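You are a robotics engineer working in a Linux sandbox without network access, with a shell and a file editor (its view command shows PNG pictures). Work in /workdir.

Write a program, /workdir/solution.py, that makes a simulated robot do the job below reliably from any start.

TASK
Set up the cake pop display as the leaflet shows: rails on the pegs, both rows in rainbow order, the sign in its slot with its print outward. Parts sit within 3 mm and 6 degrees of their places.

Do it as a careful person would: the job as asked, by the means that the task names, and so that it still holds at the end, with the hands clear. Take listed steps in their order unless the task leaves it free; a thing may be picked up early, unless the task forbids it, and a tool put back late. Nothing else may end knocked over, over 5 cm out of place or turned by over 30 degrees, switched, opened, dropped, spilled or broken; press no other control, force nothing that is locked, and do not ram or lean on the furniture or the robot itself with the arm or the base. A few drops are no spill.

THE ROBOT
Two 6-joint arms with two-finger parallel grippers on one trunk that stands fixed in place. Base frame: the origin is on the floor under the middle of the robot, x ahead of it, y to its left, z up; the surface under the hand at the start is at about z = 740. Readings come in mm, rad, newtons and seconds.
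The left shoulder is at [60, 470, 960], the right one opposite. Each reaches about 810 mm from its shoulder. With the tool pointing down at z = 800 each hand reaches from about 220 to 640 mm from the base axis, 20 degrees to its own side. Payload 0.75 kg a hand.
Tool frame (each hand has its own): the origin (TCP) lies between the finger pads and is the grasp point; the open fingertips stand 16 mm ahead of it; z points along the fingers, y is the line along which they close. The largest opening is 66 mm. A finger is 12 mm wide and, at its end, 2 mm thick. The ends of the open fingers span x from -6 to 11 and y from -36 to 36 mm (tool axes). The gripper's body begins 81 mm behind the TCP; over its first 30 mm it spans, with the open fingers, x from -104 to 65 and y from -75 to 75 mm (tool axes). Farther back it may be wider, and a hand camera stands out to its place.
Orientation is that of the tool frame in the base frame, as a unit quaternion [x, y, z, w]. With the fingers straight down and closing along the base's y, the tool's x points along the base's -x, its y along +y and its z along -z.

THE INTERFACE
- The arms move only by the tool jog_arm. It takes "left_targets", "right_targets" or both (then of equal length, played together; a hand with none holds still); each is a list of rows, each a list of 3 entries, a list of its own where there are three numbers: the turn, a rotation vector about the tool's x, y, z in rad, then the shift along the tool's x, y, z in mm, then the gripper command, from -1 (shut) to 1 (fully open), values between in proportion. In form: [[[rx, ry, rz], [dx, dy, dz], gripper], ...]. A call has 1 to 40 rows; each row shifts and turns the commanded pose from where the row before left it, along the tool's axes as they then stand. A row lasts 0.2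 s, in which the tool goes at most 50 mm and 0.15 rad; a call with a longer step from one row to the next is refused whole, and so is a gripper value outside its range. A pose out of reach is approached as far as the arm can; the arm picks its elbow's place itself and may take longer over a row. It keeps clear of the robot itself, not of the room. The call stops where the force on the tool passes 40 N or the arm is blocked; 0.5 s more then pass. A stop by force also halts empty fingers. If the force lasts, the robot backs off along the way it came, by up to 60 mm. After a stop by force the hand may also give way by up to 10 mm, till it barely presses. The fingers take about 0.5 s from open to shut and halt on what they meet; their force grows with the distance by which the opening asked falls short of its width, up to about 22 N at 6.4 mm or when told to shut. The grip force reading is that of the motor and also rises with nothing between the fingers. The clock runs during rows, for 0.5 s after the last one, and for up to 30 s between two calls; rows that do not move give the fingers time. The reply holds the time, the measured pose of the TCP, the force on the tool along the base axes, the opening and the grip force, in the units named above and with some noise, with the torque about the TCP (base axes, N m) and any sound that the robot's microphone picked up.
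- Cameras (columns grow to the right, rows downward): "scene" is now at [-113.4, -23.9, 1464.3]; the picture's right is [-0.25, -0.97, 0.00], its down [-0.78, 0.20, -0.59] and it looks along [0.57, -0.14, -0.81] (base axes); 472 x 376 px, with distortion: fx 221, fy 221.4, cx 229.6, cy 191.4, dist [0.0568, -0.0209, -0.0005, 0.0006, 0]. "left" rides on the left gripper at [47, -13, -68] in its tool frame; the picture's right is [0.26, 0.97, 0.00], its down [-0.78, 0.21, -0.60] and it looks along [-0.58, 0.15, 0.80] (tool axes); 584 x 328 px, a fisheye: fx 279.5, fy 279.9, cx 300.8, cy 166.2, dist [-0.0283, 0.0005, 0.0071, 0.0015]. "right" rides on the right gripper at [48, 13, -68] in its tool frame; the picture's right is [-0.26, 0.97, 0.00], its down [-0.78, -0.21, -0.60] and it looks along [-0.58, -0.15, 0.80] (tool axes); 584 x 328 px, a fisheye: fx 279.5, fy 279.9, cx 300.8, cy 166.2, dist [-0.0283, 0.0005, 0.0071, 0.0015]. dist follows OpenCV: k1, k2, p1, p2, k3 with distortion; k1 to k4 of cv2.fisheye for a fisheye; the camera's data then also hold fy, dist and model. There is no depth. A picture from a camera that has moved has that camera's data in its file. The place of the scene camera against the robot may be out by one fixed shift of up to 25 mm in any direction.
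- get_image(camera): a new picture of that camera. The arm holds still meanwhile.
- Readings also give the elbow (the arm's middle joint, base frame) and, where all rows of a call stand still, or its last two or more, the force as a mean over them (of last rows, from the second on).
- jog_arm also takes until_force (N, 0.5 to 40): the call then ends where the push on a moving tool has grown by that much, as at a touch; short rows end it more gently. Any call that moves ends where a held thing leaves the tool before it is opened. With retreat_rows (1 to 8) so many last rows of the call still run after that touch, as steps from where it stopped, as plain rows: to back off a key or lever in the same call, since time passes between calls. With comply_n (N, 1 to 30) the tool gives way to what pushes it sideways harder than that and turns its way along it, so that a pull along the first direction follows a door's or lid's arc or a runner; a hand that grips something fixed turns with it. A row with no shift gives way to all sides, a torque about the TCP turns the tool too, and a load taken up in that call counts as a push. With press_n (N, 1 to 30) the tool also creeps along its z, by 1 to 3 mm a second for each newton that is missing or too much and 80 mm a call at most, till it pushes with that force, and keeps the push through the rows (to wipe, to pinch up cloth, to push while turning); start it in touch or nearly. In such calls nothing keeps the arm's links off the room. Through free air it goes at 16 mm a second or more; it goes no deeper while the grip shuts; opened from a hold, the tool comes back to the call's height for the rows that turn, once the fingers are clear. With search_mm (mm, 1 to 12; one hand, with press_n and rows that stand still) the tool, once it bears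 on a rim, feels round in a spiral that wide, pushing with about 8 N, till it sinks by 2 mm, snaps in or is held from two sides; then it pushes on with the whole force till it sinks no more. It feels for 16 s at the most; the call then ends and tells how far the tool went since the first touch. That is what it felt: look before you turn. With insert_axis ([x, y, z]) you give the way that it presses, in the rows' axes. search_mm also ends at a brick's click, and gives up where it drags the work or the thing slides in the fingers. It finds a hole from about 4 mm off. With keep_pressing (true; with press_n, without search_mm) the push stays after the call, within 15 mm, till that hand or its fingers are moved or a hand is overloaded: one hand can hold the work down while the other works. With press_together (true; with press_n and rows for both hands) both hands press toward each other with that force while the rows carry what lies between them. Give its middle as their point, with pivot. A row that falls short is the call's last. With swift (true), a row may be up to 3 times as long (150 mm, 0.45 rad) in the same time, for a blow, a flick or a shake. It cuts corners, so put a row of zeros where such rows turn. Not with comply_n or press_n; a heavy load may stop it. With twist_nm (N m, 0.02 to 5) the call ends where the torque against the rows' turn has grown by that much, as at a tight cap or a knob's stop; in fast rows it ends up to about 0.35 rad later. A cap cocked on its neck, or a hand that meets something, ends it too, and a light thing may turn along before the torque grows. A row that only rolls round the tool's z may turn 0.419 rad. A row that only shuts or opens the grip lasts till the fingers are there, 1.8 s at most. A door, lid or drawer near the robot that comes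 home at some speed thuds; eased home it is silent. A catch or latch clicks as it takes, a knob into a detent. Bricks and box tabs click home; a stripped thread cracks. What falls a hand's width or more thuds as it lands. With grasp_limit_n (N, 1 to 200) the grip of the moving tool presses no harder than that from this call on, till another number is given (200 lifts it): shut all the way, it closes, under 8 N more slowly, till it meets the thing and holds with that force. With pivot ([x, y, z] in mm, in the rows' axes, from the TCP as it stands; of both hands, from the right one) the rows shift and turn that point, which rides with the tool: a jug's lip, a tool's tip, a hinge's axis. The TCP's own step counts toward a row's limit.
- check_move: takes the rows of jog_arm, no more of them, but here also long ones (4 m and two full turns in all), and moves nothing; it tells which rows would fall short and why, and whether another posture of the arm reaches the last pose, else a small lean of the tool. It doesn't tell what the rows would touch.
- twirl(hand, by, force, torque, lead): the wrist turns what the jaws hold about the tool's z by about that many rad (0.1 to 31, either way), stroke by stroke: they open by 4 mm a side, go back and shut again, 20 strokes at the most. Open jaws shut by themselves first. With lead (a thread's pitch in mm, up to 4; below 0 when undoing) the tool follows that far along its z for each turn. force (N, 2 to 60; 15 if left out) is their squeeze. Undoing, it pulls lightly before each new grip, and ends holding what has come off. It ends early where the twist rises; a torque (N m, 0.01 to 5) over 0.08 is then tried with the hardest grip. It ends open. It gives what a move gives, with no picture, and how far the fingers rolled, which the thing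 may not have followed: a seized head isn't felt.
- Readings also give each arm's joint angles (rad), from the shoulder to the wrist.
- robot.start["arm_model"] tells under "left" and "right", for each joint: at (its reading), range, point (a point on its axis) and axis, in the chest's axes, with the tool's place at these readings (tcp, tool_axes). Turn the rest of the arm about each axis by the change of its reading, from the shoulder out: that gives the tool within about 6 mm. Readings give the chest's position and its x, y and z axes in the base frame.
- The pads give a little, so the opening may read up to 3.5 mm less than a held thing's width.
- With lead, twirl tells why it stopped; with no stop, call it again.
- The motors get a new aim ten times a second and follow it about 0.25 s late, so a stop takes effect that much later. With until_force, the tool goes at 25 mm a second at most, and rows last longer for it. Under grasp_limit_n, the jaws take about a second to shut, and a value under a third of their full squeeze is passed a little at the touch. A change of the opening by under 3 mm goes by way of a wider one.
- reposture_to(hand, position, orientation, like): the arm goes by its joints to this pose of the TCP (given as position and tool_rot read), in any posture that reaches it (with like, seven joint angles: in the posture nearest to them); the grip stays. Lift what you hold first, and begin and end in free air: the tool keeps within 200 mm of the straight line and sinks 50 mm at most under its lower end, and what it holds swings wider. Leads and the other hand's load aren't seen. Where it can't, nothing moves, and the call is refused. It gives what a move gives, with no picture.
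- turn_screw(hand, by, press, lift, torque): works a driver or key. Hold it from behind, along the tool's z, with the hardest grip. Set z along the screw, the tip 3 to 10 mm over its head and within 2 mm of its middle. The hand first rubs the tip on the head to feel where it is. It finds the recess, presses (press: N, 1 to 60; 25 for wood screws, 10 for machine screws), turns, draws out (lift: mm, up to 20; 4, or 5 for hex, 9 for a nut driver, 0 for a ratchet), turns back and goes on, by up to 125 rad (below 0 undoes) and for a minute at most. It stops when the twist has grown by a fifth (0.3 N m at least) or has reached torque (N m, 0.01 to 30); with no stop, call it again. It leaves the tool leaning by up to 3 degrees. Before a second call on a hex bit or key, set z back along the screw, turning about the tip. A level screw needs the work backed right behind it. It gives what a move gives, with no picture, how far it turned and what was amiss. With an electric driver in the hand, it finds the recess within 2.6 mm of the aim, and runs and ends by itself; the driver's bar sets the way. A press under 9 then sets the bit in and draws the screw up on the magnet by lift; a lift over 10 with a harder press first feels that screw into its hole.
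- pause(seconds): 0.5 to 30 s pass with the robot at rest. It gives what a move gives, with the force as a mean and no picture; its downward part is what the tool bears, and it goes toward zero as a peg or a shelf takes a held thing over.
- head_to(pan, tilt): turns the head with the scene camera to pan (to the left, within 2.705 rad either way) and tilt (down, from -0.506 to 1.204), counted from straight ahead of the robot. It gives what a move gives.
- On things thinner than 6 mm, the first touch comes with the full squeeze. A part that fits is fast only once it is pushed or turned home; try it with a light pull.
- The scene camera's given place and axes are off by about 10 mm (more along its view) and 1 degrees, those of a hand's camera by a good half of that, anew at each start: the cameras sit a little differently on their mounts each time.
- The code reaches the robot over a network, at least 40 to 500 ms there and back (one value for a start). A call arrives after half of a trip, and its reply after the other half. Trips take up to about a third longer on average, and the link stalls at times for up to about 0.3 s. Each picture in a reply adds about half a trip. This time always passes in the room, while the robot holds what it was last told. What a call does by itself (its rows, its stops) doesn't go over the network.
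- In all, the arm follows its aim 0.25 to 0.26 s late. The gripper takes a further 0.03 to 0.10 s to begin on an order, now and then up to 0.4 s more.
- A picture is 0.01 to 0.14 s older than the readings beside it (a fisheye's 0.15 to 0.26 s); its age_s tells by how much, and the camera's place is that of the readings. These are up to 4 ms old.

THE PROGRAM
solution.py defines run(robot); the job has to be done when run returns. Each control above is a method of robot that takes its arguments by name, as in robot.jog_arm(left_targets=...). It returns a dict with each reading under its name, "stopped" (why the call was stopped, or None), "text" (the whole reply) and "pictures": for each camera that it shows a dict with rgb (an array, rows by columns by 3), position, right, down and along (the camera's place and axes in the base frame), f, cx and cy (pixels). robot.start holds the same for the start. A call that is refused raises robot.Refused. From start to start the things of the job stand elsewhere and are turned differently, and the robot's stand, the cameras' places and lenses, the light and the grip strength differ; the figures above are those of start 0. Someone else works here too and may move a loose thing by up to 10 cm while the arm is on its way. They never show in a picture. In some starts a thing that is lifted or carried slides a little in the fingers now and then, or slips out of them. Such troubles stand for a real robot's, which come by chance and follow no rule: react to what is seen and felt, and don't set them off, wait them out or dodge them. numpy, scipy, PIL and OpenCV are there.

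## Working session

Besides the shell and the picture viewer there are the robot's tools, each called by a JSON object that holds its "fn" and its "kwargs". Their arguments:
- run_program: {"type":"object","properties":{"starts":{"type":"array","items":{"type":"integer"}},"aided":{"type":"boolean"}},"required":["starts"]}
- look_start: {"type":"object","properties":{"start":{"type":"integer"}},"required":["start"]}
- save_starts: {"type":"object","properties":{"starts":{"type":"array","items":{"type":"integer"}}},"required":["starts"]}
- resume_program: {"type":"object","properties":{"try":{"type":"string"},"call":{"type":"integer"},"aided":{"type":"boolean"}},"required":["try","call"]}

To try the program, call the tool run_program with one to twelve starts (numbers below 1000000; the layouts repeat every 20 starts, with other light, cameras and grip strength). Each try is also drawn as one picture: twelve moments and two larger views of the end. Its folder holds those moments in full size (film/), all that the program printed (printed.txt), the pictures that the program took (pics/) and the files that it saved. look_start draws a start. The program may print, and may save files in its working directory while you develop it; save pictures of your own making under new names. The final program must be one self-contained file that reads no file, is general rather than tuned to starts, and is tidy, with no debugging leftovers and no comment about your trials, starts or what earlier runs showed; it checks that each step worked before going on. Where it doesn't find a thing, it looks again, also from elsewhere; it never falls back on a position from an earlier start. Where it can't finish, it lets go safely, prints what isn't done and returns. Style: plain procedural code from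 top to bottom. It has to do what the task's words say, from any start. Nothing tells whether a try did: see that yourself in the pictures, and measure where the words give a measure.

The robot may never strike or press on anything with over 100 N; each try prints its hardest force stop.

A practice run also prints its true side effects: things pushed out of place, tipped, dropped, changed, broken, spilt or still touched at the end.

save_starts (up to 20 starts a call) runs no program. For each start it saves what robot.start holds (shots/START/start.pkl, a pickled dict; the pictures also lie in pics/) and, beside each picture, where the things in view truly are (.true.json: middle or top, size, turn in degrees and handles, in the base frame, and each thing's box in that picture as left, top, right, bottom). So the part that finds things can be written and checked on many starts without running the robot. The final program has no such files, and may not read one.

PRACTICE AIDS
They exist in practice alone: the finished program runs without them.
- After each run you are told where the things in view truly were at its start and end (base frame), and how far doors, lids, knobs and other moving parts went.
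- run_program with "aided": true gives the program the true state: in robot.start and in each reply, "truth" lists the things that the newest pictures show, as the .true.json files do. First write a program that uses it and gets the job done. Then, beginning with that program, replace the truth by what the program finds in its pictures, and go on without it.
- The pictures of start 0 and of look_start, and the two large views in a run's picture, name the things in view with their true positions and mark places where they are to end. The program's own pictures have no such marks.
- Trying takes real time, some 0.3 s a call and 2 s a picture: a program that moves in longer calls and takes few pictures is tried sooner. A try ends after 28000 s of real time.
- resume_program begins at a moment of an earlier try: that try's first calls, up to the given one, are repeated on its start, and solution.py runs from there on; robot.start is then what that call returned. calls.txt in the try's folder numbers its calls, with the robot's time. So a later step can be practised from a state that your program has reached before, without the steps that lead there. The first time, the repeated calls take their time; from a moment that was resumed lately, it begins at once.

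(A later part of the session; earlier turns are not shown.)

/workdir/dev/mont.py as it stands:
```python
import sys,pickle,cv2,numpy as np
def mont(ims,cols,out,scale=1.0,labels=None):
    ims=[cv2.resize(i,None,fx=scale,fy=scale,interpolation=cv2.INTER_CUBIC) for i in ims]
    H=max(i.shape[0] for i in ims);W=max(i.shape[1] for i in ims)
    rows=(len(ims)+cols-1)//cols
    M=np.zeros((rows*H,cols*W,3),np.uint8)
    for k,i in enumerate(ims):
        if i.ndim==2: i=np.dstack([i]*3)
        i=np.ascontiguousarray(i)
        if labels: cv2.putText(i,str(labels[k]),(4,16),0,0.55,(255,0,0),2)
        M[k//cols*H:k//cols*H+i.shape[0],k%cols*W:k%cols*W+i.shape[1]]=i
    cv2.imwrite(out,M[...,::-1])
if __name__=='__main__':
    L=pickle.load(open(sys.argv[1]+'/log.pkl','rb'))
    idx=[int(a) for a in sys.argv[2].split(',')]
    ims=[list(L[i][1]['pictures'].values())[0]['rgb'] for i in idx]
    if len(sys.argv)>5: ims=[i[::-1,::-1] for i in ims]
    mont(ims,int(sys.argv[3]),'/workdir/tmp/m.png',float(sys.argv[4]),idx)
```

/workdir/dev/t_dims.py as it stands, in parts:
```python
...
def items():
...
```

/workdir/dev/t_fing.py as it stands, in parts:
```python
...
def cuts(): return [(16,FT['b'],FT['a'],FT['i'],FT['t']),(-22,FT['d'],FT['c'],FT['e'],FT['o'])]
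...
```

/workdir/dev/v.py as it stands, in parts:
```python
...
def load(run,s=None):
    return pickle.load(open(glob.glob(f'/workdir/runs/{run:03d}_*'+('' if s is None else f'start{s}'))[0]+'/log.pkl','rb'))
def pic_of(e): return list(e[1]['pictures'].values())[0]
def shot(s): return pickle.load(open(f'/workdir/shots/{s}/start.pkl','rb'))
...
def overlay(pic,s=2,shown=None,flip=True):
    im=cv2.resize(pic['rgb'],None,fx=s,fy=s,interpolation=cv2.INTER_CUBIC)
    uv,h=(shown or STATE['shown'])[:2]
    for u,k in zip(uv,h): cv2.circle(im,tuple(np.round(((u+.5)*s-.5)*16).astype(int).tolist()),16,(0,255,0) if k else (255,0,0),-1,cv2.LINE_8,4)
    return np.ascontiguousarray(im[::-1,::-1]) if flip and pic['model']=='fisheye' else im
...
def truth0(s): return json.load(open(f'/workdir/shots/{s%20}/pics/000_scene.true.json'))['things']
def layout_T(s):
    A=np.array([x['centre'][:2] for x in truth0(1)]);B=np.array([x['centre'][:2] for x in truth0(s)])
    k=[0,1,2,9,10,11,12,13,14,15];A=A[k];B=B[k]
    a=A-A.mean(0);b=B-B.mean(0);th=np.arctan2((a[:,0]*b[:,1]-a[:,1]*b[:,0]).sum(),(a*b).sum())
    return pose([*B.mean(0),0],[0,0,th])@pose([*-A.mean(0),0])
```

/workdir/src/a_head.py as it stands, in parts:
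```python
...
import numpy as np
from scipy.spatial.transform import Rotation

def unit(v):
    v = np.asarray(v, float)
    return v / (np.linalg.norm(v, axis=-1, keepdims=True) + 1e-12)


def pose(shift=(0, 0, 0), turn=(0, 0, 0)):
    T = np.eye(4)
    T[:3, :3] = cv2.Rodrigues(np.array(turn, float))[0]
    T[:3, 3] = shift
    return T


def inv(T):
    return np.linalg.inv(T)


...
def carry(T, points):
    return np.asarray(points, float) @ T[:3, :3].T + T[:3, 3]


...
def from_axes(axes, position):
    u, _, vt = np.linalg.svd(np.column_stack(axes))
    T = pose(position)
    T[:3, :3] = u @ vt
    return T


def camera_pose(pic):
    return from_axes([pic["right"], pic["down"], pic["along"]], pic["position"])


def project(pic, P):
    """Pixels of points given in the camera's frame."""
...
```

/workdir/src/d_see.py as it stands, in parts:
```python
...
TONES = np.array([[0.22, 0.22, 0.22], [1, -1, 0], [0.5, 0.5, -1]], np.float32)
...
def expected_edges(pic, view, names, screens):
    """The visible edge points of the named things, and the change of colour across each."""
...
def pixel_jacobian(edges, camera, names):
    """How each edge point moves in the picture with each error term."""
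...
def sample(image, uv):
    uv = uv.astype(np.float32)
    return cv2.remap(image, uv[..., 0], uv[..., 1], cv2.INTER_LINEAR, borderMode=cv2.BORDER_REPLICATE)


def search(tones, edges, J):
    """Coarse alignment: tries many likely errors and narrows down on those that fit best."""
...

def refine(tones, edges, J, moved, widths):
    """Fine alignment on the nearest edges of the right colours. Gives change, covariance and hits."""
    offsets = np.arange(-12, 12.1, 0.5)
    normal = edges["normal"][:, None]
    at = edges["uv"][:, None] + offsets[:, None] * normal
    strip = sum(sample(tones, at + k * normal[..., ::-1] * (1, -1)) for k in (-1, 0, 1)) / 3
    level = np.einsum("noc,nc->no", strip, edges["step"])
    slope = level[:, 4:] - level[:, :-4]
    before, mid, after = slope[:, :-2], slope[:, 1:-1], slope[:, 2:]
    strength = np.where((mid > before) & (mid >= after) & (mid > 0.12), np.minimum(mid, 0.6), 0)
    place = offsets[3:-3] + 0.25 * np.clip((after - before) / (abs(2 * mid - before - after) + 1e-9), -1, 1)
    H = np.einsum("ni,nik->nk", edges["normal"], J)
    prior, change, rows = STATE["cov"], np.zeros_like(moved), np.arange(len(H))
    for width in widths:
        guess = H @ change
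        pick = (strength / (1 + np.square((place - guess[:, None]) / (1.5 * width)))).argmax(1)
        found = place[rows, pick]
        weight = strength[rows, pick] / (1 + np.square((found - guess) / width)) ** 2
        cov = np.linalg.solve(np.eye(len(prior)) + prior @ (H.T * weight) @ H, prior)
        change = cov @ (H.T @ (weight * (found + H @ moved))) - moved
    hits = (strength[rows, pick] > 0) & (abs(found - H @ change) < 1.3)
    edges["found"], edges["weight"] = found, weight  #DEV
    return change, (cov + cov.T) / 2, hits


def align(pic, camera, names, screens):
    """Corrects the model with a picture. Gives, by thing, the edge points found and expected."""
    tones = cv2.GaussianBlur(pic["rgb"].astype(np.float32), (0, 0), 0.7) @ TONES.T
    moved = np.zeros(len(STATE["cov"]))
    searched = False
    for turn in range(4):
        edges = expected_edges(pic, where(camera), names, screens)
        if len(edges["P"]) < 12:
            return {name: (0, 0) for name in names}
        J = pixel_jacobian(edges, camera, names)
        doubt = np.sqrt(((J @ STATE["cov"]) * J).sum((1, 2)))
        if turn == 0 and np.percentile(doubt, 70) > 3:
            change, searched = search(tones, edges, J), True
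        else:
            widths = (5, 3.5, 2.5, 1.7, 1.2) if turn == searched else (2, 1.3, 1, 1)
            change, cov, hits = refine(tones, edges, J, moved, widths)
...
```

```bash
cd /workdir; df -h . | tail -1; ls runs/005_start5 runs/005_start5/pics | head -60; cat runs/005_start5/calls.txt | head; cd dev; python -c "
from v import *
L=load(5,5)
for tag,r in L[:12]:
    print(tag[:2], r.get('right_finger_gap'), r.get('t'))
print(L[2][1]['text'])
print(L[3][1]['text'], L[3][1]['taken'])
for t in truth0(1): print(t['name'],t['centre'],t['size'],t['foot_top_z'])
print(json.load(open('/workdir/shots/1/pics/000_scene.true.json')).keys())
"
```

```text
/dev/vda        252G  1.6G   80G   2% /
runs/005_start5:
calls.txt
film
film.png
log.pkl
pics
printed.txt
solution.py

runs/005_start5/pics:
000_left.json
000_left.png
000_right.json
000_right.png
000_scene.json
000_scene.png
004_left.json
004_left.png
006_left.json
006_left.png
009_left.json
009_left.png
010_right.json
010_right.png
013_left.json
013_left.png
017_scene.json
017_scene.png
019_left.json
019_left.png
021_left.json
021_left.png
024_left.json
024_left.png
026_left.json
026_left.png
028_left.json
028_left.png
030_left.json
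030_left.png
034_right.json
034_right.png
037_right.json
037_right.png
039_right.json
039_right.png
041_right.json
041_right.png
043_right.json
043_right.png
046_right.json
046_right.png
048_right.json
048_right.png
1 4.0 s jog_arm
2 6.0 s jog_arm
3 6.0 s get_image
4 9.7 s jog_arm
5 9.8 s get_image
6 11.4 s jog_arm
7 11.5 s get_image
8 11.6 s get_image
9 17.7 s jog_arm
10 17.8 s get_image
st 65.9 0.0
('go', 'left') 65.9 4.0
('go', 'right') 65.9 6.0
('pic', 'left') None None
('go', 'right') 65.9 9.7
('pic', 'left') None None
('go', 'right') 6.1 11.4
('pic', 'left') None None
('pic', 'right') None None
('go', 'right') 6.1 17.7
('pic', 'left') None None
('go', 'right') 65.9 21.0
t: 6.0
left_position: [319.9, 149.8, 1003.8]
left_tool_rot: [0.661, 0.604, -0.325, 0.304]
left_force: [0.8, 0.4, 2.3]
left_mean force: [0.93, -0.55, 2.63]
left_moment: [0.06, -0.02, -0.03]
left_finger_gap: 65.9
left_gripper_force: 0.0
left_joint angles: [0.536, -0.031, 0.0, 2.077, 1.084, 0.941, -1.74]
left_elbow: [103.1, 444.0, 1262.1]
right_position: [328.8, -41.0, 951.2]
right_tool_rot: [0.001, 1.0, -0.004, 0.0]
right_force: [-3.8, -6.1, -1.0]
right_mean force: [-5.11, -7.63, -1.69]
right_moment: [-0.07, 0.1, -0.01]
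right_finger_gap: 65.9
right_gripper_force: 0.0
right_joint angles: [1.012, 0.557, 0.0, 1.121, -0.003, 1.471, 1.012]
right_elbow: [171.0, -292.8, 1183.1]
right joints allow a turn about the tool's z of: [1.92, -4.014]
chest position: [0.1, 0.1, 959.7]
chest axes: [[1.0, 0.0, 0.0], [0.0, 1.0, 0.0], [0.0, 0.0, 1.0]]
head pan, tilt: [-0.279, 0.991]
taken 
stepped display stand [489.0, -30.0, 794.0] [310.0, 144.0, 92.0] [748.0, 840.0]
wooden rail [363.0, -30.0, 761.0] [310.0, 28.0, 25.0] [748.0, 773.0]
wooden rail [295.0, -30.0, 761.0] [310.0, 28.0, 25.0] [748.0, 773.0]
red cake pop [408.0, 201.0, 806.0] [30.0, 28.0, 103.0] [754.0, 858.0]
orange cake pop [408.0, 263.0, 806.0] [30.0, 28.0, 103.0] [754.0, 858.0]
yellow cake pop [528.0, 202.0, 806.0] [30.0, 28.0, 103.0] [754.0, 858.0]
green cake pop [468.0, 261.0, 806.0] [30.0, 28.0, 103.0] [754.0, 858.0]
blue cake pop [468.0, 201.0, 806.0] [30.0, 28.0, 103.0] [754.0, 858.0]
purple cake pop [528.0, 261.0, 806.0] [30.0, 28.0, 103.0] [754.0, 858.0]
red cake pop [468.0, -261.0, 805.0] [30.0, 28.0, 103.0] [753.0, 858.0]
orange cake pop [468.0, -321.0, 805.0] [30.0, 28.0, 103.0] [753.0, 857.0]
yellow cake pop [528.0, -261.0, 805.0] [30.0, 28.0, 103.0] [754.0, 857.0]
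green cake pop [528.0, -320.0, 805.0] [30.0, 28.0, 103.0] [753.0, 858.0]
blue cake pop [408.0, -261.0, 805.0] [30.0, 28.0, 103.0] [753.0, 858.0]
purple cake pop [408.0, -321.0, 805.0] [30.0, 28.0, 103.0] [753.0, 858.0]
name sign [311.0, -302.0, 774.0] [110.0, 6.0, 42.0] [753.0, 795.0]
dict_keys(['time_s', 'things'])
```

```bash
cd /workdir; cp -r src tmp/src_old
cat > src/b_model.py <<'E'


# ---------------------------------------------------------------- the parts
# Each part's origin is the middle of its foot; x points away from the robot.

HANDS = ("left", "right")
RAINBOW = {"red": (165, 45, 45), "orange": (200, 100, 40), "yellow": (205, 170, 35),
           "green": (55, 120, 55), "blue": (50, 85, 165), "purple": (105, 55, 130)}
TABLE, DARK = (205, 170, 125), (40, 25, 10)
PINK = ((205, 160, 165), (160, 115, 120))
WOOD = ((200, 163, 118), (135, 98, 70))
WHITE = ((228, 226, 222), (175, 170, 165))
GREY = ((95, 93, 90),) * 2
BLACK = ((42, 40, 38),) * 2

BOARD_HEIGHT = 748
BALL_HEIGHT, BALL_RADIUS, STICK_RADIUS = 89.5, 14.16, 2.07
WOOD_TOP, HOLE_FLOOR, PEG_Y = 25, 5.5, 142
RAIL_SEATS = {"back": (46.4, 0, 75.3), "front": (-11.6, 0, 33.2)}
SIGN_SEAT = (-56.4, 0, 5.5)

CORNERS = np.array(list(itertools.product((0, 1), repeat=3)))
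EDGES = [(i, i + b) for b in (1, 2, 4) for i in range(8) if not i & b]
FACES = np.array([[i for i in range(8) if bool(i & b) == side] for b in (4, 2, 1) for side in (False, True)])


def box(xs, ys, zs, colours):
    """Eight corners, with the colours of the top and of the sides."""
    spans = np.array([sorted(xs), sorted(ys), sorted(zs)], float)
    return spans[np.arange(3), CORNERS], colours


SHAPES = {
    "board": {"boxes": [box((-160, 160), (-370, 370), (-8, 0), PINK)]},
    "stand": {
        "boxes": [box((-72, 72), (-155, 155), (0, 17.5), WHITE), box((-59.7, -53.1), (-55.7, 55.7), (14, 17.52), GREY)]
        + [box(xs, (s * 131, s * 153), (17.5, top), WHITE)
           for s in (1, -1) for xs, top in (((-34.8, 16.6), 33.2), ((16.6, 69.9), 75.3))],
        "rods": [((x, s * PEG_Y, z), (x, s * PEG_Y, z + 12.5), 3.7, (180, 140, 100))
                 for s in (1, -1) for x, _, z in RAIL_SEATS.values()]},
    "rail": {
        "boxes": [box((-13.9, 13.9), (-154.8, 154.8), (0, WOOD_TOP), WOOD)],
        "spots": [((0, 115 - 46 * i, WOOD_TOP - 1), 2.4) for i in range(6)]
        + [((0, s * PEG_Y, WOOD_TOP - 1.2), 4.3) for s in (1, -1)]},
    "block": {
        "boxes": [box((-85, 85), (-54.5, 54.5), (0, WOOD_TOP), WOOD)],
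        "spots": [((x, y, WOOD_TOP - 1), 2.4) for x in (-60, 0, 60) for y in (-30, 30)]},
    "rest": {"boxes": [box((-22, 22), (-66, 66), (0, 16), WOOD)]},
    "sign": {"boxes": [box((-3, 3), (-55, 55), (0, 42), WHITE)]},
}


def pop_shape(colour):
    ball = (0, 0, BALL_HEIGHT)
    return {"rods": [(ball, ball, BALL_RADIUS, RAINBOW[colour]),
                     ((0, 0, STICK_RADIUS), (0, 0, BALL_HEIGHT - BALL_RADIUS), STICK_RADIUS, (170, 160, 152))]}


def kind_of(name):
    return name.split()[0]


FINGER_END = [(16, -1.9, 8.1, 0, 1.3), (-22, -14.8, 15.9, 3.35, 17.4)]
FINGER_HULL = [(17, -2.7, 9, -0.8, 3.5), (-30, -19, 19, 3, 23), (-48, -28, 33, 3, 30), (-64, -28, 32, 4, 30)]
FINGER_ROOT = [(-20, -20, 21, 0, 21)] + FINGER_HULL[1:]


def fingers(gap, cuts):
    """Both fingers in the tool's frame, from cross-sections: z, two x, two y counted from the pad."""
    boxes = []
    for side in (1, -1):
        for front, back in zip(cuts, cuts[1:]):
            corners = [(cut[1 + i], side * (gap / 2 + cut[3 + j]), cut[0])
                       for i in (0, 1) for j in (0, 1) for cut in (back, front)]
            boxes.append((np.array(corners, float), BLACK))
    return {"boxes": boxes}
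E
cat > src/c_world.py <<'E'


# ---------------------------------------------------------------- the model
# A tree of frames. Each has six error terms (turn, shift) in one covariance.

FRAMES = {}
THINGS = []
ARMS = {}
STATE = {}


def new_terms(sigmas):
    n = len(STATE["cov"])
    terms = slice(n, n + len(sigmas))
    STATE["cov"] = np.pad(STATE["cov"], (0, len(sigmas)))
    STATE["cov"][terms, terms] = np.diag(np.square(sigmas))
    return terms


def set_frame(name, parent, local, sigmas=(0,) * 6, shape=None):
    """Puts a frame at a pose in its parent and forgets what was known of its error."""
    if name not in FRAMES:
        FRAMES[name] = {"terms": new_terms(np.zeros(6)), "shape": SHAPES.get(kind_of(name), {})}
    frame = FRAMES[name]
    frame.update(parent=parent, local=local, shape=shape or frame["shape"])
    STATE["cov"][frame["terms"], :] = 0
    STATE["cov"][:, frame["terms"]] = 0
    loosen(name, sigmas)


def loosen(name, sigmas):
    terms = FRAMES[name]["terms"]
    STATE["cov"][terms, terms] += np.diag(np.square(sigmas))


def lineage(name):
    while name:
        yield name
        name = FRAMES[name]["parent"]


def where(name):
    T = np.eye(4)
    for link in lineage(name):
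        T = FRAMES[link]["local"] @ T
    return T


def correct(change):
    for frame in FRAMES.values():
        d = change[frame["terms"]]
        frame["local"] = frame["local"] @ pose(d[3:], d[:3])
    for hand, arm in ARMS.items():
        arm["errors"] = arm["errors"] + change[arm["terms"]].reshape(2, 6)
        FRAMES[hand]["local"] = links(hand, true_joints(hand))[5]


def remember():
    return (STATE["cov"].copy(), {name: frame["local"] for name, frame in FRAMES.items()},
            {hand: arm["errors"] for hand, arm in ARMS.items()})


def restore(memory):
    cov, poses, errors = memory
    STATE["cov"] = cov.copy()
    for name, local in poses.items():
        FRAMES[name]["local"] = local
    for hand in HANDS:
        ARMS[hand]["errors"] = errors[hand]


# ---------------------------------------------------------------- the arms
# A joint's true angle is its reading, a fixed offset and a part that wanders with the posture.

JOINTS = [0, 1, 3, 4, 5, 6]
AXES = (2, 1, 1, 2, 1, 2)
OFFSETS = np.array([0.025, 0.018, 0.025, 0.05, 0.04, 0.05])
WANDER = np.array([0.004, 0.005, 0.006, 0.008, 0.008, 0.008])
SAG = np.array([0, 0.007, 0.002, 0, 0.002, 0])
FRICTION = np.array([0.003, 0.014, 0.005, 0.003, 0.004, 0.003])


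def spin(axis, angles):
    T = np.tile(np.eye(4), np.shape(angles) + (1, 1))
    i, j = (axis + 1) % 3, (axis + 2) % 3
    T[..., i, i] = T[..., j, j] = np.cos(angles)
    T[..., j, i], T[..., i, j] = np.sin(angles), -np.sin(angles)
    return T


def links(hand, q):
    """The frames of the six joints; the last one is the tool's."""
    upper, fore, wrist = ARMS[hand]["lengths"]
    T, frames = pose(ARMS[hand]["shoulder"]), []
    for j, length in enumerate((0, 0, upper, fore, 0, wrist)):
        T = T @ pose((0, 0, length)) @ spin(AXES[j], q[..., j])
        frames.append(T)
    return frames


def joints_for(hand, T):
    """The joint angles for tool poses. Out of reach, the elbow comes out straight."""
    upper, fore, wrist = ARMS[hand]["lengths"]
    x, y, z = np.moveaxis(T[..., :3, 3] - wrist * T[..., :3, 2] - ARMS[hand]["shoulder"], -1, 0)
    bend = np.arccos(np.clip((x * x + y * y + z * z - upper ** 2 - fore ** 2) / (2 * upper * fore), -1, 1))
    lift = np.arctan2(np.hypot(x, y), z) - np.arctan2(fore * np.sin(bend), upper + fore * np.cos(bend))
    waist = np.arctan2(y, x)
    M = spin(1, -lift - bend) @ spin(2, -waist) @ T
    return np.stack([waist, lift, bend, np.arctan2(M[..., 1, 2], M[..., 0, 2]),
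                     np.arccos(np.clip(M[..., 2, 2], -1, 1)), np.arctan2(M[..., 2, 1], -M[..., 2, 0])], -1)


def true_joints(hand):
    return ARMS[hand]["q"] + ARMS[hand]["errors"].sum(0)


def joint_effects(hand, q, point):
    """For each joint, the turn of the tool and the shift of a point on it."""
    frames = links(hand, q)
    axes = np.array([T[:3, k] for T, k in zip(frames, AXES)])
    return axes, np.cross(axes, [point - T[:3, 3] for T in frames])


def error_jacobian(hand):
    tool = where(hand)
    turns, shifts = joint_effects(hand, true_joints(hand), tool[:3, 3])
    return np.tile(np.hstack([turns @ tool[:3, :3], shifts @ tool[:3, :3]]).T, 2)


def add_arm(hand, start):
    model = start["arm_model"][hand]
    points = np.array(model["point"], float) + start["chest position"]
    tool = from_axes(model["tool_axes"], np.add(model["tcp"], start["chest position"]))
    bones = np.diff([points[1], points[3], points[5], tool[:3, 3]], axis=0)
    arm = ARMS[hand] = {"shoulder": points[1], "lengths": np.linalg.norm(bones, axis=1)}
    q = joints_for(hand, tool)
    turns, shifts = joint_effects(hand, q, tool[:3, 3])
    signs = np.sign((turns * np.array(model["axis"])[JOINTS]).sum(1))
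    terms = new_terms(np.r_[OFFSETS, WANDER])
    arm.update(q=q, aim=q, signs=signs, zero=q - signs * np.array(model["at"])[JOINTS], terms=terms,
               errors=np.zeros((2, 6)), sag=SAG, friction=FRICTION, opening=66, gap=66)
    offsets = slice(terms.start, terms.start + 6)
    STATE["cov"][offsets, offsets] = inv(np.diag(OFFSETS ** -2) + shifts @ shifts.T / 5 ** 2)


def arm_shape(hand):
    """The arm's links and the gripper's body in the tool's frame, as far as they hide things."""
    frames = links(hand, true_joints(hand))
    shoulder, elbow, wrist = carry(inv(frames[5]), [T[:3, 3] for T in frames[1:4]])
    return {"boxes": [box((-33, 33), (-82, 82), (-115, -62), BLACK), box((-106, 68), (-36, 36), (-128, -66), BLACK)],
            "rods": [(a, b, 45, BLACK[0]) for a, b in ((shoulder, elbow), (elbow, wrist), (wrist, (0, 0, -140)))]}


def take_readings(reply):
    for hand, arm in ARMS.items():
        q = arm["zero"] + arm["signs"] * np.array(reply[hand + "_joint angles"])[JOINTS]
        kept = np.exp(-2 * np.linalg.norm(q - arm["q"]) - 0.02)
        wander = slice(arm["terms"].start + 6, arm["terms"].stop)
        STATE["cov"][wander, :] *= kept
        STATE["cov"][:, wander] *= kept
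        STATE["cov"][wander, wander] += np.diag((1 - kept ** 2) * WANDER ** 2)
        arm.update(q=q, gap=reply[hand + "_finger_gap"], errors=arm["errors"] * [[1], [kept]])
        set_frame(hand, None, links(hand, true_joints(hand))[5], shape=fingers(arm["gap"], FINGER_HULL))
        set_frame(hand + " arm", hand, np.eye(4), shape=arm_shape(hand))
E
python - <<'E'
import re
s=open('/workdir/src/d_see.py').read()
i=s.index('def refine(')
s=s[:i]+'''def refine(tones, edges, J, moved, widths):
    """Fine alignment on the nearest edges of the right colours. Gives change, covariance and hits."""
    offsets = np.arange(-12, 12.1, 0.5)
    normal = edges["normal"][:, None]
    at = edges["uv"][:, None] + offsets[:, None] * normal
    strip = sum(sample(tones, at + k * normal[..., ::-1] * (1, -1)) for k in (-1, 0, 1)) / 3
    level = np.einsum("noc,nc->no", strip, edges["step"])
    slope = level[:, 4:] - level[:, :-4]
    before, mid, after = slope[:, :-2], slope[:, 1:-1], slope[:, 2:]
    strength = np.where((mid > before) & (mid >= after) & (mid > 0.12), np.minimum(mid, 0.6), 0)
    place = offsets[3:-3] + 0.25 * np.clip((after - before) / (abs(2 * mid - before - after) + 1e-9), -1, 1)
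    H = np.einsum("ni,nik->nk", edges["normal"], J)
    used = H.any(0)
    H, spread, rows = H[:, used], STATE["cov"][:, used], np.arange(len(H))
    change = np.zeros_like(moved)
    for width in widths:
        guess = H @ change[used]
        pick = (strength / (1 + np.square((place - guess[:, None]) / (1.5 * width)))).argmax(1)
        found = place[rows, pick]
        weighted = H.T * (strength[rows, pick] / (1 + np.square((found - guess) / width)) ** 2)
        information = weighted @ H
        system = np.eye(len(information)) + information @ spread[used]
        change = spread @ np.linalg.solve(system, weighted @ (found + H @ moved[used])) - moved
    cov = STATE["cov"] - spread @ np.linalg.solve(system, information) @ spread.T
    return change, (cov + cov.T) / 2, (strength[rows, pick] > 0) & (abs(found - H @ change[used]) < 1.3)


def agreement(edges, hits, view, names):
    """For each thing, the share of its edges that were found, taken along its worse axis."""
    across = np.einsum("ni,nij->nj", edges["normal"], edges["flow"]) @ view[:3, :3].T
    shares = {}
    for owner, name in enumerate(names):
        own = edges["owner"] == owner
        weights = np.square(unit(across[own] @ where(name)[:3, :2]))
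        shares[name] = ((hits[own] @ weights + 1.5) / (weights.sum(0) + 3)).min()
    return shares


def tones_of(pic, blur):
    return cv2.GaussianBlur(pic["rgb"].astype(np.float32), (0, 0), blur) @ TONES.T


def align(pic, names, screens):
    """Corrects the model with a picture. Gives the agreement of each named thing with it."""
    camera = pic["camera"] + " lens"
    tones = tones_of(pic, 0.7)
    moved = np.zeros(len(STATE["cov"]))
    searched = False
    for turn in range(4):
        edges = expected_edges(pic, where(camera), names, screens)
        if len(edges["P"]) < 12:
            return dict.fromkeys(names, 0.5)
        J = pixel_jacobian(edges, camera, names)
        flat = J.reshape(-1, len(moved))
        doubt = np.sqrt(((flat @ STATE["cov"]) * flat).reshape(len(J), -1).sum(1))
        if turn == 0 and np.percentile(doubt, 70) > 3:
            change, searched = search(tones, edges, J), True
        else:
            widths = (5, 3.5, 2.5, 1.7, 1.2) if turn == searched else (2, 1.3, 1, 1)
            change, cov, hits = refine(tones, edges, J, moved, widths)
        correct(change)
        moved += change
        if turn > searched and abs(J @ change).max() < 2:
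            break
    STATE["cov"] = cov
    STATE["shown"] = (edges["uv"] + J @ change, hits, edges, J, change, moved)  #DEV
    return agreement(edges, hits, where(camera), names)
'''
open('/workdir/src/d_see.py','w').write(s)
E
cat > src/e_find.py <<'E'


# ---------------------------------------------------------------- finding things

LOOSE = ("stand", "rail 1", "rail 2", "block 1", "block 2", "rest")
FOUND = (0.001, 0.001, 0.025, 4, 4, 0.3)
IN_HOLE = (0.04, 0.04, 0, 0.5, 0.5, 0.7)
IN_SLOT = (0.005, 0.04, 0.01, 0.7, 1, 0.7)


def screens_for(camera):
    return list(HANDS) + [hand + " arm" for hand in HANDS if hand != camera]


def grid(half_x, half_y, step):
    x, y = np.mgrid[-half_x:half_x + 0.1:step, -half_y:half_y + 0.1:step]
    return np.stack([x, y, 0 * x], -1).reshape(-1, 3)


def sweep(pic, name, shifts, turns, blur_mm):
    """Tries a thing at many shifts and turns in its plane, leaves it at the best and gives that score."""
    view, frame = where(pic["camera"] + " lens"), FRAMES[name]
    around, to_camera = frame["local"], inv(view) @ where(name)
    blur = max(blur_mm * pic["f"] / np.linalg.norm(to_camera[:3, 3]), 1.0)
    tones = tones_of(pic, 0.6 * blur)
    family = [other for other in THINGS if name in lineage(other) and (name != "board" or other == name)]
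    moves = (shifts @ to_camera[:3, :3].T).astype(np.float32)[:, None]
    best = (-1.0, around)
    for turn in turns:
        frame["local"] = around @ spin(2, turn)
        edges = expected_edges(pic, view, family + ["board"] * (name != "board"), [])
        own = np.nonzero(edges["owner"] < len(family))[0]
        own = own[::len(own) // 110 + 1]
        if len(own) < 8:
            continue
        at = project(pic, edges["P"][own].astype(np.float32) + moves)
        aside = blur * edges["normal"][own]
        match = np.einsum("tnc,nc->tn", sample(tones, at + aside) - sample(tones, at - aside), edges["step"][own])
        balance = np.square(edges["normal"][own])
        score = np.clip(match, -0.3, 0.6) @ (balance / (balance.sum(0) + 2)).mean(1)
        if score.max() > best[0]:
            best = (score.max(), around @ pose(shifts[score.argmax()]) @ spin(2, turn))
    frame["local"] = best[1]
    return best[0]


def free_shifts(name, shifts, others):
    """Those shifts of a thing that don't put its middle on one of the others."""
    places = carry(where(name), shifts)
    for other in others:
        half = FRAMES[other]["shape"]["boxes"][0][0].max(0)[:2]
        keep = (abs(carry(inv(where(other)), places)[:, :2]) > half + 8).any(1)
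        shifts, places = shifts[keep], places[keep]
    return shifts


def find(pic, name, half_x, half_y, half_turn, others):
    """Searches a picture for a thing, round the place that it has in the model."""
    shifts = free_shifts(name, grid(half_x, half_y, 8), others)
    sweep(pic, name, shifts, np.arange(-half_turn, half_turn + 0.01, 0.06), 8)
    score = sweep(pic, name, grid(9, 9, 1.5), np.arange(-0.04, 0.05, 0.02), 5)
    loosen(name, FOUND)
    return score


def ball_colour(pic, point):
    """The hue and saturation round a point of the room, as a vector."""
    P = carry(inv(where(pic["camera"] + " lens")), point)
    rgb = np.median(sample(pic["rgb"], project(pic, P + grid(6, 6, 3))[None])[0], axis=0)
    return TONES[1:] @ rgb / (rgb.max() + 1)


def sort_pops(pic):
    """Tells the twelve pops in the blocks apart by colour. Gives whether all were plain to see."""
    holes = [(block, pose((x, y, HOLE_FLOOR))) for block in ("block 1", "block 2")
             for (x, y, _), _ in SHAPES["block"]["spots"]]
    seen = np.array([ball_colour(pic, carry(where(block) @ seat, (0, 0, BALL_HEIGHT))) for block, seat in holes])
    pops = [(colour, number) for colour in RAINBOW for number in (1, 2)]
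    likeness = unit([TONES[1:] @ RAINBOW[colour] for colour, _ in pops]) @ unit(seen).T
    rows, chosen = linear_sum_assignment(-likeness)
    STATE["likeness"] = (likeness[rows, chosen].min(), np.linalg.norm(seen, axis=1).min(), seen)  #DEV
    if likeness[rows, chosen].min() < 0.85 or np.linalg.norm(seen, axis=1).min() < 0.15:
        return False
    for (colour, number), hole in zip(pops, chosen):
        THINGS.append(f"pop {colour} {number}")
        set_frame(THINGS[-1], *holes[hole], IN_HOLE, pop_shape(colour))
    return True


def find_everything(pic):
    """Builds the model of the table from one picture. Gives whether all parts were found."""
    THINGS[:] = ["board"]
    set_frame("board", None, pose((420, 0, BOARD_HEIGHT)), (0.002, 0.002, 0.02, 25, 25, 1.5))
    scores = [find(pic, "board", 128, 168, 0.24, [])]
    for name in LOOSE:
        others = THINGS[1:]
        THINGS.append(name)
        set_frame(name, "board", np.eye(4))
        if name == "rest":
            THINGS.append("sign")
            set_frame("sign", "rest", pose((0, 0, HOLE_FLOOR)), IN_SLOT)
        scores.append(find(pic, name, 168, 352, 0.12, others))
    STATE["scores"] = scores  #DEV
    shares = align(pic, THINGS, screens_for(pic["camera"]))
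    STATE["shares"] = shares  #DEV
    return min(shares[name] for name in LOOSE) > 0.35 and sort_pops(pic)


def add_cameras(start):
    """Sets up the cameras' mounts; those of the hands are measured against the fingers."""
    set_frame("scene", None, camera_pose(start["pictures"]["scene"]))
    set_frame("scene lens", "scene", np.eye(4), (0.02, 0.02, 0.02, 16, 16, 20))
    for hand in HANDS:
        pic = dict(start["pictures"][hand], camera=hand)
        set_frame(hand + " lens", hand, inv(where(hand)) @ camera_pose(pic), (0.012, 0.012, 0.012, 4, 4, 9))
        set_frame("tips", hand, np.eye(4), shape=fingers(ARMS[hand]["gap"], FINGER_END))
        set_frame("roots", hand, np.eye(4), shape=fingers(ARMS[hand]["gap"], FINGER_ROOT))
        align(pic, ["tips"], ["roots"])


def new_model(start):
    for store in (FRAMES, THINGS, ARMS, STATE):
        store.clear()
    STATE["cov"] = np.zeros((0, 0))
    for hand in HANDS:
        add_arm(hand, start)
    take_readings(start)
    add_cameras(start)
E
sed -i 's/^from scipy.spatial.transform import Rotation/from scipy.optimize import linear_sum_assignment\nfrom scipy.spatial.transform import Rotation/' src/a_head.py
cd dev; cat > t_find.py <<'E'
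from v import *
ims=[]
def one(st,reply,p,s):
    new_model(st); take_readings(reply)
    t=time.time()
    ok=find_everything(dict(p,camera='scene'))
    L=layout_T(s)
    nom={'stand':(489,-30),'rail':[(363,-30),(295,-30)],'block':[(468,230),(468,-290)],'rest':(311,-302)}
    err=[np.linalg.norm(np.atleast_2d(nom[kind_of(n)])-(421,-30)-FRAMES[n]['local'][:2,3],axis=1).min() for n in LOOSE]
    cols=''
    if ok:
        cols=''.join(n.split()[1][0] for n in sorted([n for n in THINGS if kind_of(n)=='pop'],key=lambda n:-(inv(where('board'))@where(n))[:2,3]@[-0.2,1]))
    print(s,ok,'%.1fs'%(time.time()-t),np.array(STATE['scores']),np.array(list(STATE['shares'].values())),np.round(err,0),cols,np.round(STATE.get('likeness',(0,0))[:2],2))
    ims.append(overlay(p)[80:560,80:800])
for s in (1,5,7,9):
    L=load(5,s)
    i=[k for k,e in enumerate(L) if e[0]==('pic','scene')][0]
    one(L[0][1],L[i-1][1],pic_of(L[i]),s)
print(ARMS['left'])
for s in range(20):
    st=shot(s);one(st,st,st['pictures']['scene'],s)
mont(ims[:4],2,'../tmp/m.png')
E
python t_find.py
```

```text
1 True 1.1s [0.25 0.35 0.3  0.31 0.44 0.35 0.44] [0.62 0.83 0.64 0.9  0.81 0.6  0.78 0.72] [11. 13. 13.  5. 13.  8.] ogprbybrypog [0.85 0.24]
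5 True 1.0s [0.32 0.32 0.37 0.33 0.44 0.39 0.37] [0.95 0.69 0.46 0.44 0.81 0.71 0.65 0.75] [0. 2. 2. 2. 2. 1.] ogprbybrypog [0.96 0.27]
7 True 0.9s [0.26 0.32 0.31 0.3  0.42 0.36 0.39] [0.8  0.77 0.48 0.56 0.74 0.65 0.78 0.8 ] [ 6.  7.  8. 10.  2.  9.] ogprbybrypog [0.99 0.34]
9 True 0.9s [0.26 0.3  0.34 0.29 0.41 0.36 0.33] [0.93 0.6  0.45 0.41 0.81 0.68 0.81 0.75] [1. 2. 3. 5. 1. 4.] ogprbybrypog [0.93 0.29]
{'shoulder': array([ 59.8, 470.1, 960. ]), 'lengths': array([305.87, 299.99, 199.74]), 'q': array([-0.63, -0.23,  1.84, -0.01,  1.52, -0.62]), 'aim': array([-0.95,  0.68,  0.79, -0.  ,  1.7 , -0.94]), 'signs': array([-1.,  1.,  1., -1.,  1., -1.]), 'zero': array([-0. ,  0.2, -0.2,  0. , -0. , -0. ]), 'terms': slice(0, 12, None), 'errors': array([[0., 0., 0., 0., 0., 0.],
       [0., 0., 0., 0., 0., 0.]]), 'sag': array([0.  , 0.01, 0.  , 0.  , 0.  , 0.  ]), 'friction': array([0.  , 0.01, 0.01, 0.  , 0.  , 0.  ]), 'opening': 66, 'gap': 66.1}
0 False 0.9s [0.27 0.31 0.33 0.33 0.43 0.29 0.22] [0.63 0.77 0.52 0.55 0.54 0.51 0.52 0.15] [  7.   7.   8.  13.  97. 551.]  [0.19 0.23]
1 False 1.0s [0.26 0.32 0.3  0.31 0.43 0.28 0.19] [0.82 0.8  0.63 0.86 0.52 0.49 0.11 0.23] [  9.  12.  12.   7.  95. 624.]  [0 0]
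2 False 0.9s [0.36 0.35 0.37 0.36 0.45 0.39 0.4 ] [0.93 0.72 0.5  0.49 0.85 0.67 0.76 0.77] [2. 1. 1. 4. 1. 1.]  [0.18 0.25]
3 False 1.0s [0.3  0.34 0.33 0.35 0.45 0.31 0.24] [0.77 0.74 0.53 0.56 0.53 0.49 0.61 0.15] [  9.  10.  11.  12.  98. 549.]  [0.28 0.19]
4 True 0.9s [0.24 0.35 0.38 0.35 0.45 0.38 0.41] [0.91 0.68 0.59 0.52 0.84 0.73 0.82 0.79] [1. 1. 2. 4. 3. 1.] ogprbybrypog [0.97 0.26]
5 False 1.0s [0.3  0.32 0.37 0.34 0.44 0.31 0.19] [0.93 0.68 0.46 0.49 0.48 0.53 0.71 0.17] [  0.   2.   1.   3.  94. 554.]  [0.2  0.22]
6 False 1.0s [0.26 0.31 0.33 0.35 0.49 0.33 0.19] [0.57 0.66 0.28 0.58 0.55 0.6  0.2  0.33] [ 10.  18.  12.   6.  95. 581.]  [0 0]
7 True 1.1s [0.25 0.31 0.29 0.3  0.42 0.36 0.41] [0.82 0.76 0.43 0.5  0.76 0.65 0.86 0.8 ] [6. 6. 7. 9. 2. 9.] ogprbybrypog [0.99 0.31]
8 True 0.9s [0.33 0.36 0.4  0.38 0.41 0.4  0.42] [0.95 0.7  0.56 0.67 0.81 0.73 0.83 0.57] [4. 4. 3. 8. 1. 6.] ogprbybrypog [0.99 0.29]
9 True 1.0s [0.26 0.29 0.33 0.3  0.42 0.36 0.34] [0.91 0.57 0.41 0.46 0.81 0.68 0.88 0.62] [1. 2. 3. 5. 1. 5.] ogprbybrypog [0.95 0.29]
10 False 1.0s [0.24 0.31 0.35 0.31 0.46 0.33 0.19] [0.57 0.73 0.53 0.67 0.48 0.47 0.65 0.22] [  9.  10.  10.  15.  97. 550.]  [0.14 0.12]
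11 False 0.9s [0.26 0.32 0.31 0.31 0.44 0.32 0.21] [0.89 0.73 0.51 0.71 0.66 0.52 0.08 0.2 ] [  4.   5.   5.   5.  96. 566.]  [0 0]
12 False 0.9s [0.27 0.32 0.38 0.37 0.46 0.41 0.41] [0.96 0.63 0.59 0.53 0.85 0.81 0.74 0.62] [4. 4. 4. 6. 1. 4.]  [0.77 0.28]
13 False 0.9s [0.24 0.27 0.32 0.29 0.43 0.29 0.17] [0.74 0.73 0.41 0.49 0.48 0.47 0.1  0.18] [  8.  11.  11.   4.  95. 576.]  [0 0]
14 True 1.0s [0.26 0.29 0.3  0.31 0.43 0.36 0.44] [0.91 0.72 0.46 0.52 0.81 0.58 0.91 0.72] [6. 7. 8. 0. 7. 5.] ogprbybrypog [0.88 0.28]
15 True 1.0s [0.25 0.31 0.3  0.31 0.38 0.33 0.43] [0.72 0.77 0.83 0.93 0.79 0.63 0.83 0.72] [ 8. 10. 11.  3. 10.  7.] ogprbybrypog [0.93 0.19]
16 True 0.9s [0.31 0.34 0.37 0.38 0.45 0.38 0.41] [0.93 0.79 0.54 0.52 0.85 0.69 0.89 0.75] [2. 2. 1. 2. 4. 2.] ogprbybrypog [0.98 0.29]
17 False 0.9s [0.26 0.29 0.29 0.3  0.44 0.31 0.21] [0.91 0.71 0.45 0.62 0.55 0.53 0.1  0.22] [  6.   9.   8.   7.  95. 574.]  [0 0]
18 False 0.9s [0.22 0.29 0.28 0.28 0.41 0.34 0.41] [0.51 0.46 0.43 0.47 0.71 0.51 0.77 0.72] [22. 22. 23.  7. 25.  9.]  [0.14 0.2 ]
19 True 0.9s [0.46 0.39 0.38 0.37 0.46 0.38 0.43] [0.96 0.76 0.69 0.84 0.78 0.78 0.9  0.45] [1. 1. 1. 3. 3. 1.] ogprbobrypyg [0.95 0.25]
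```

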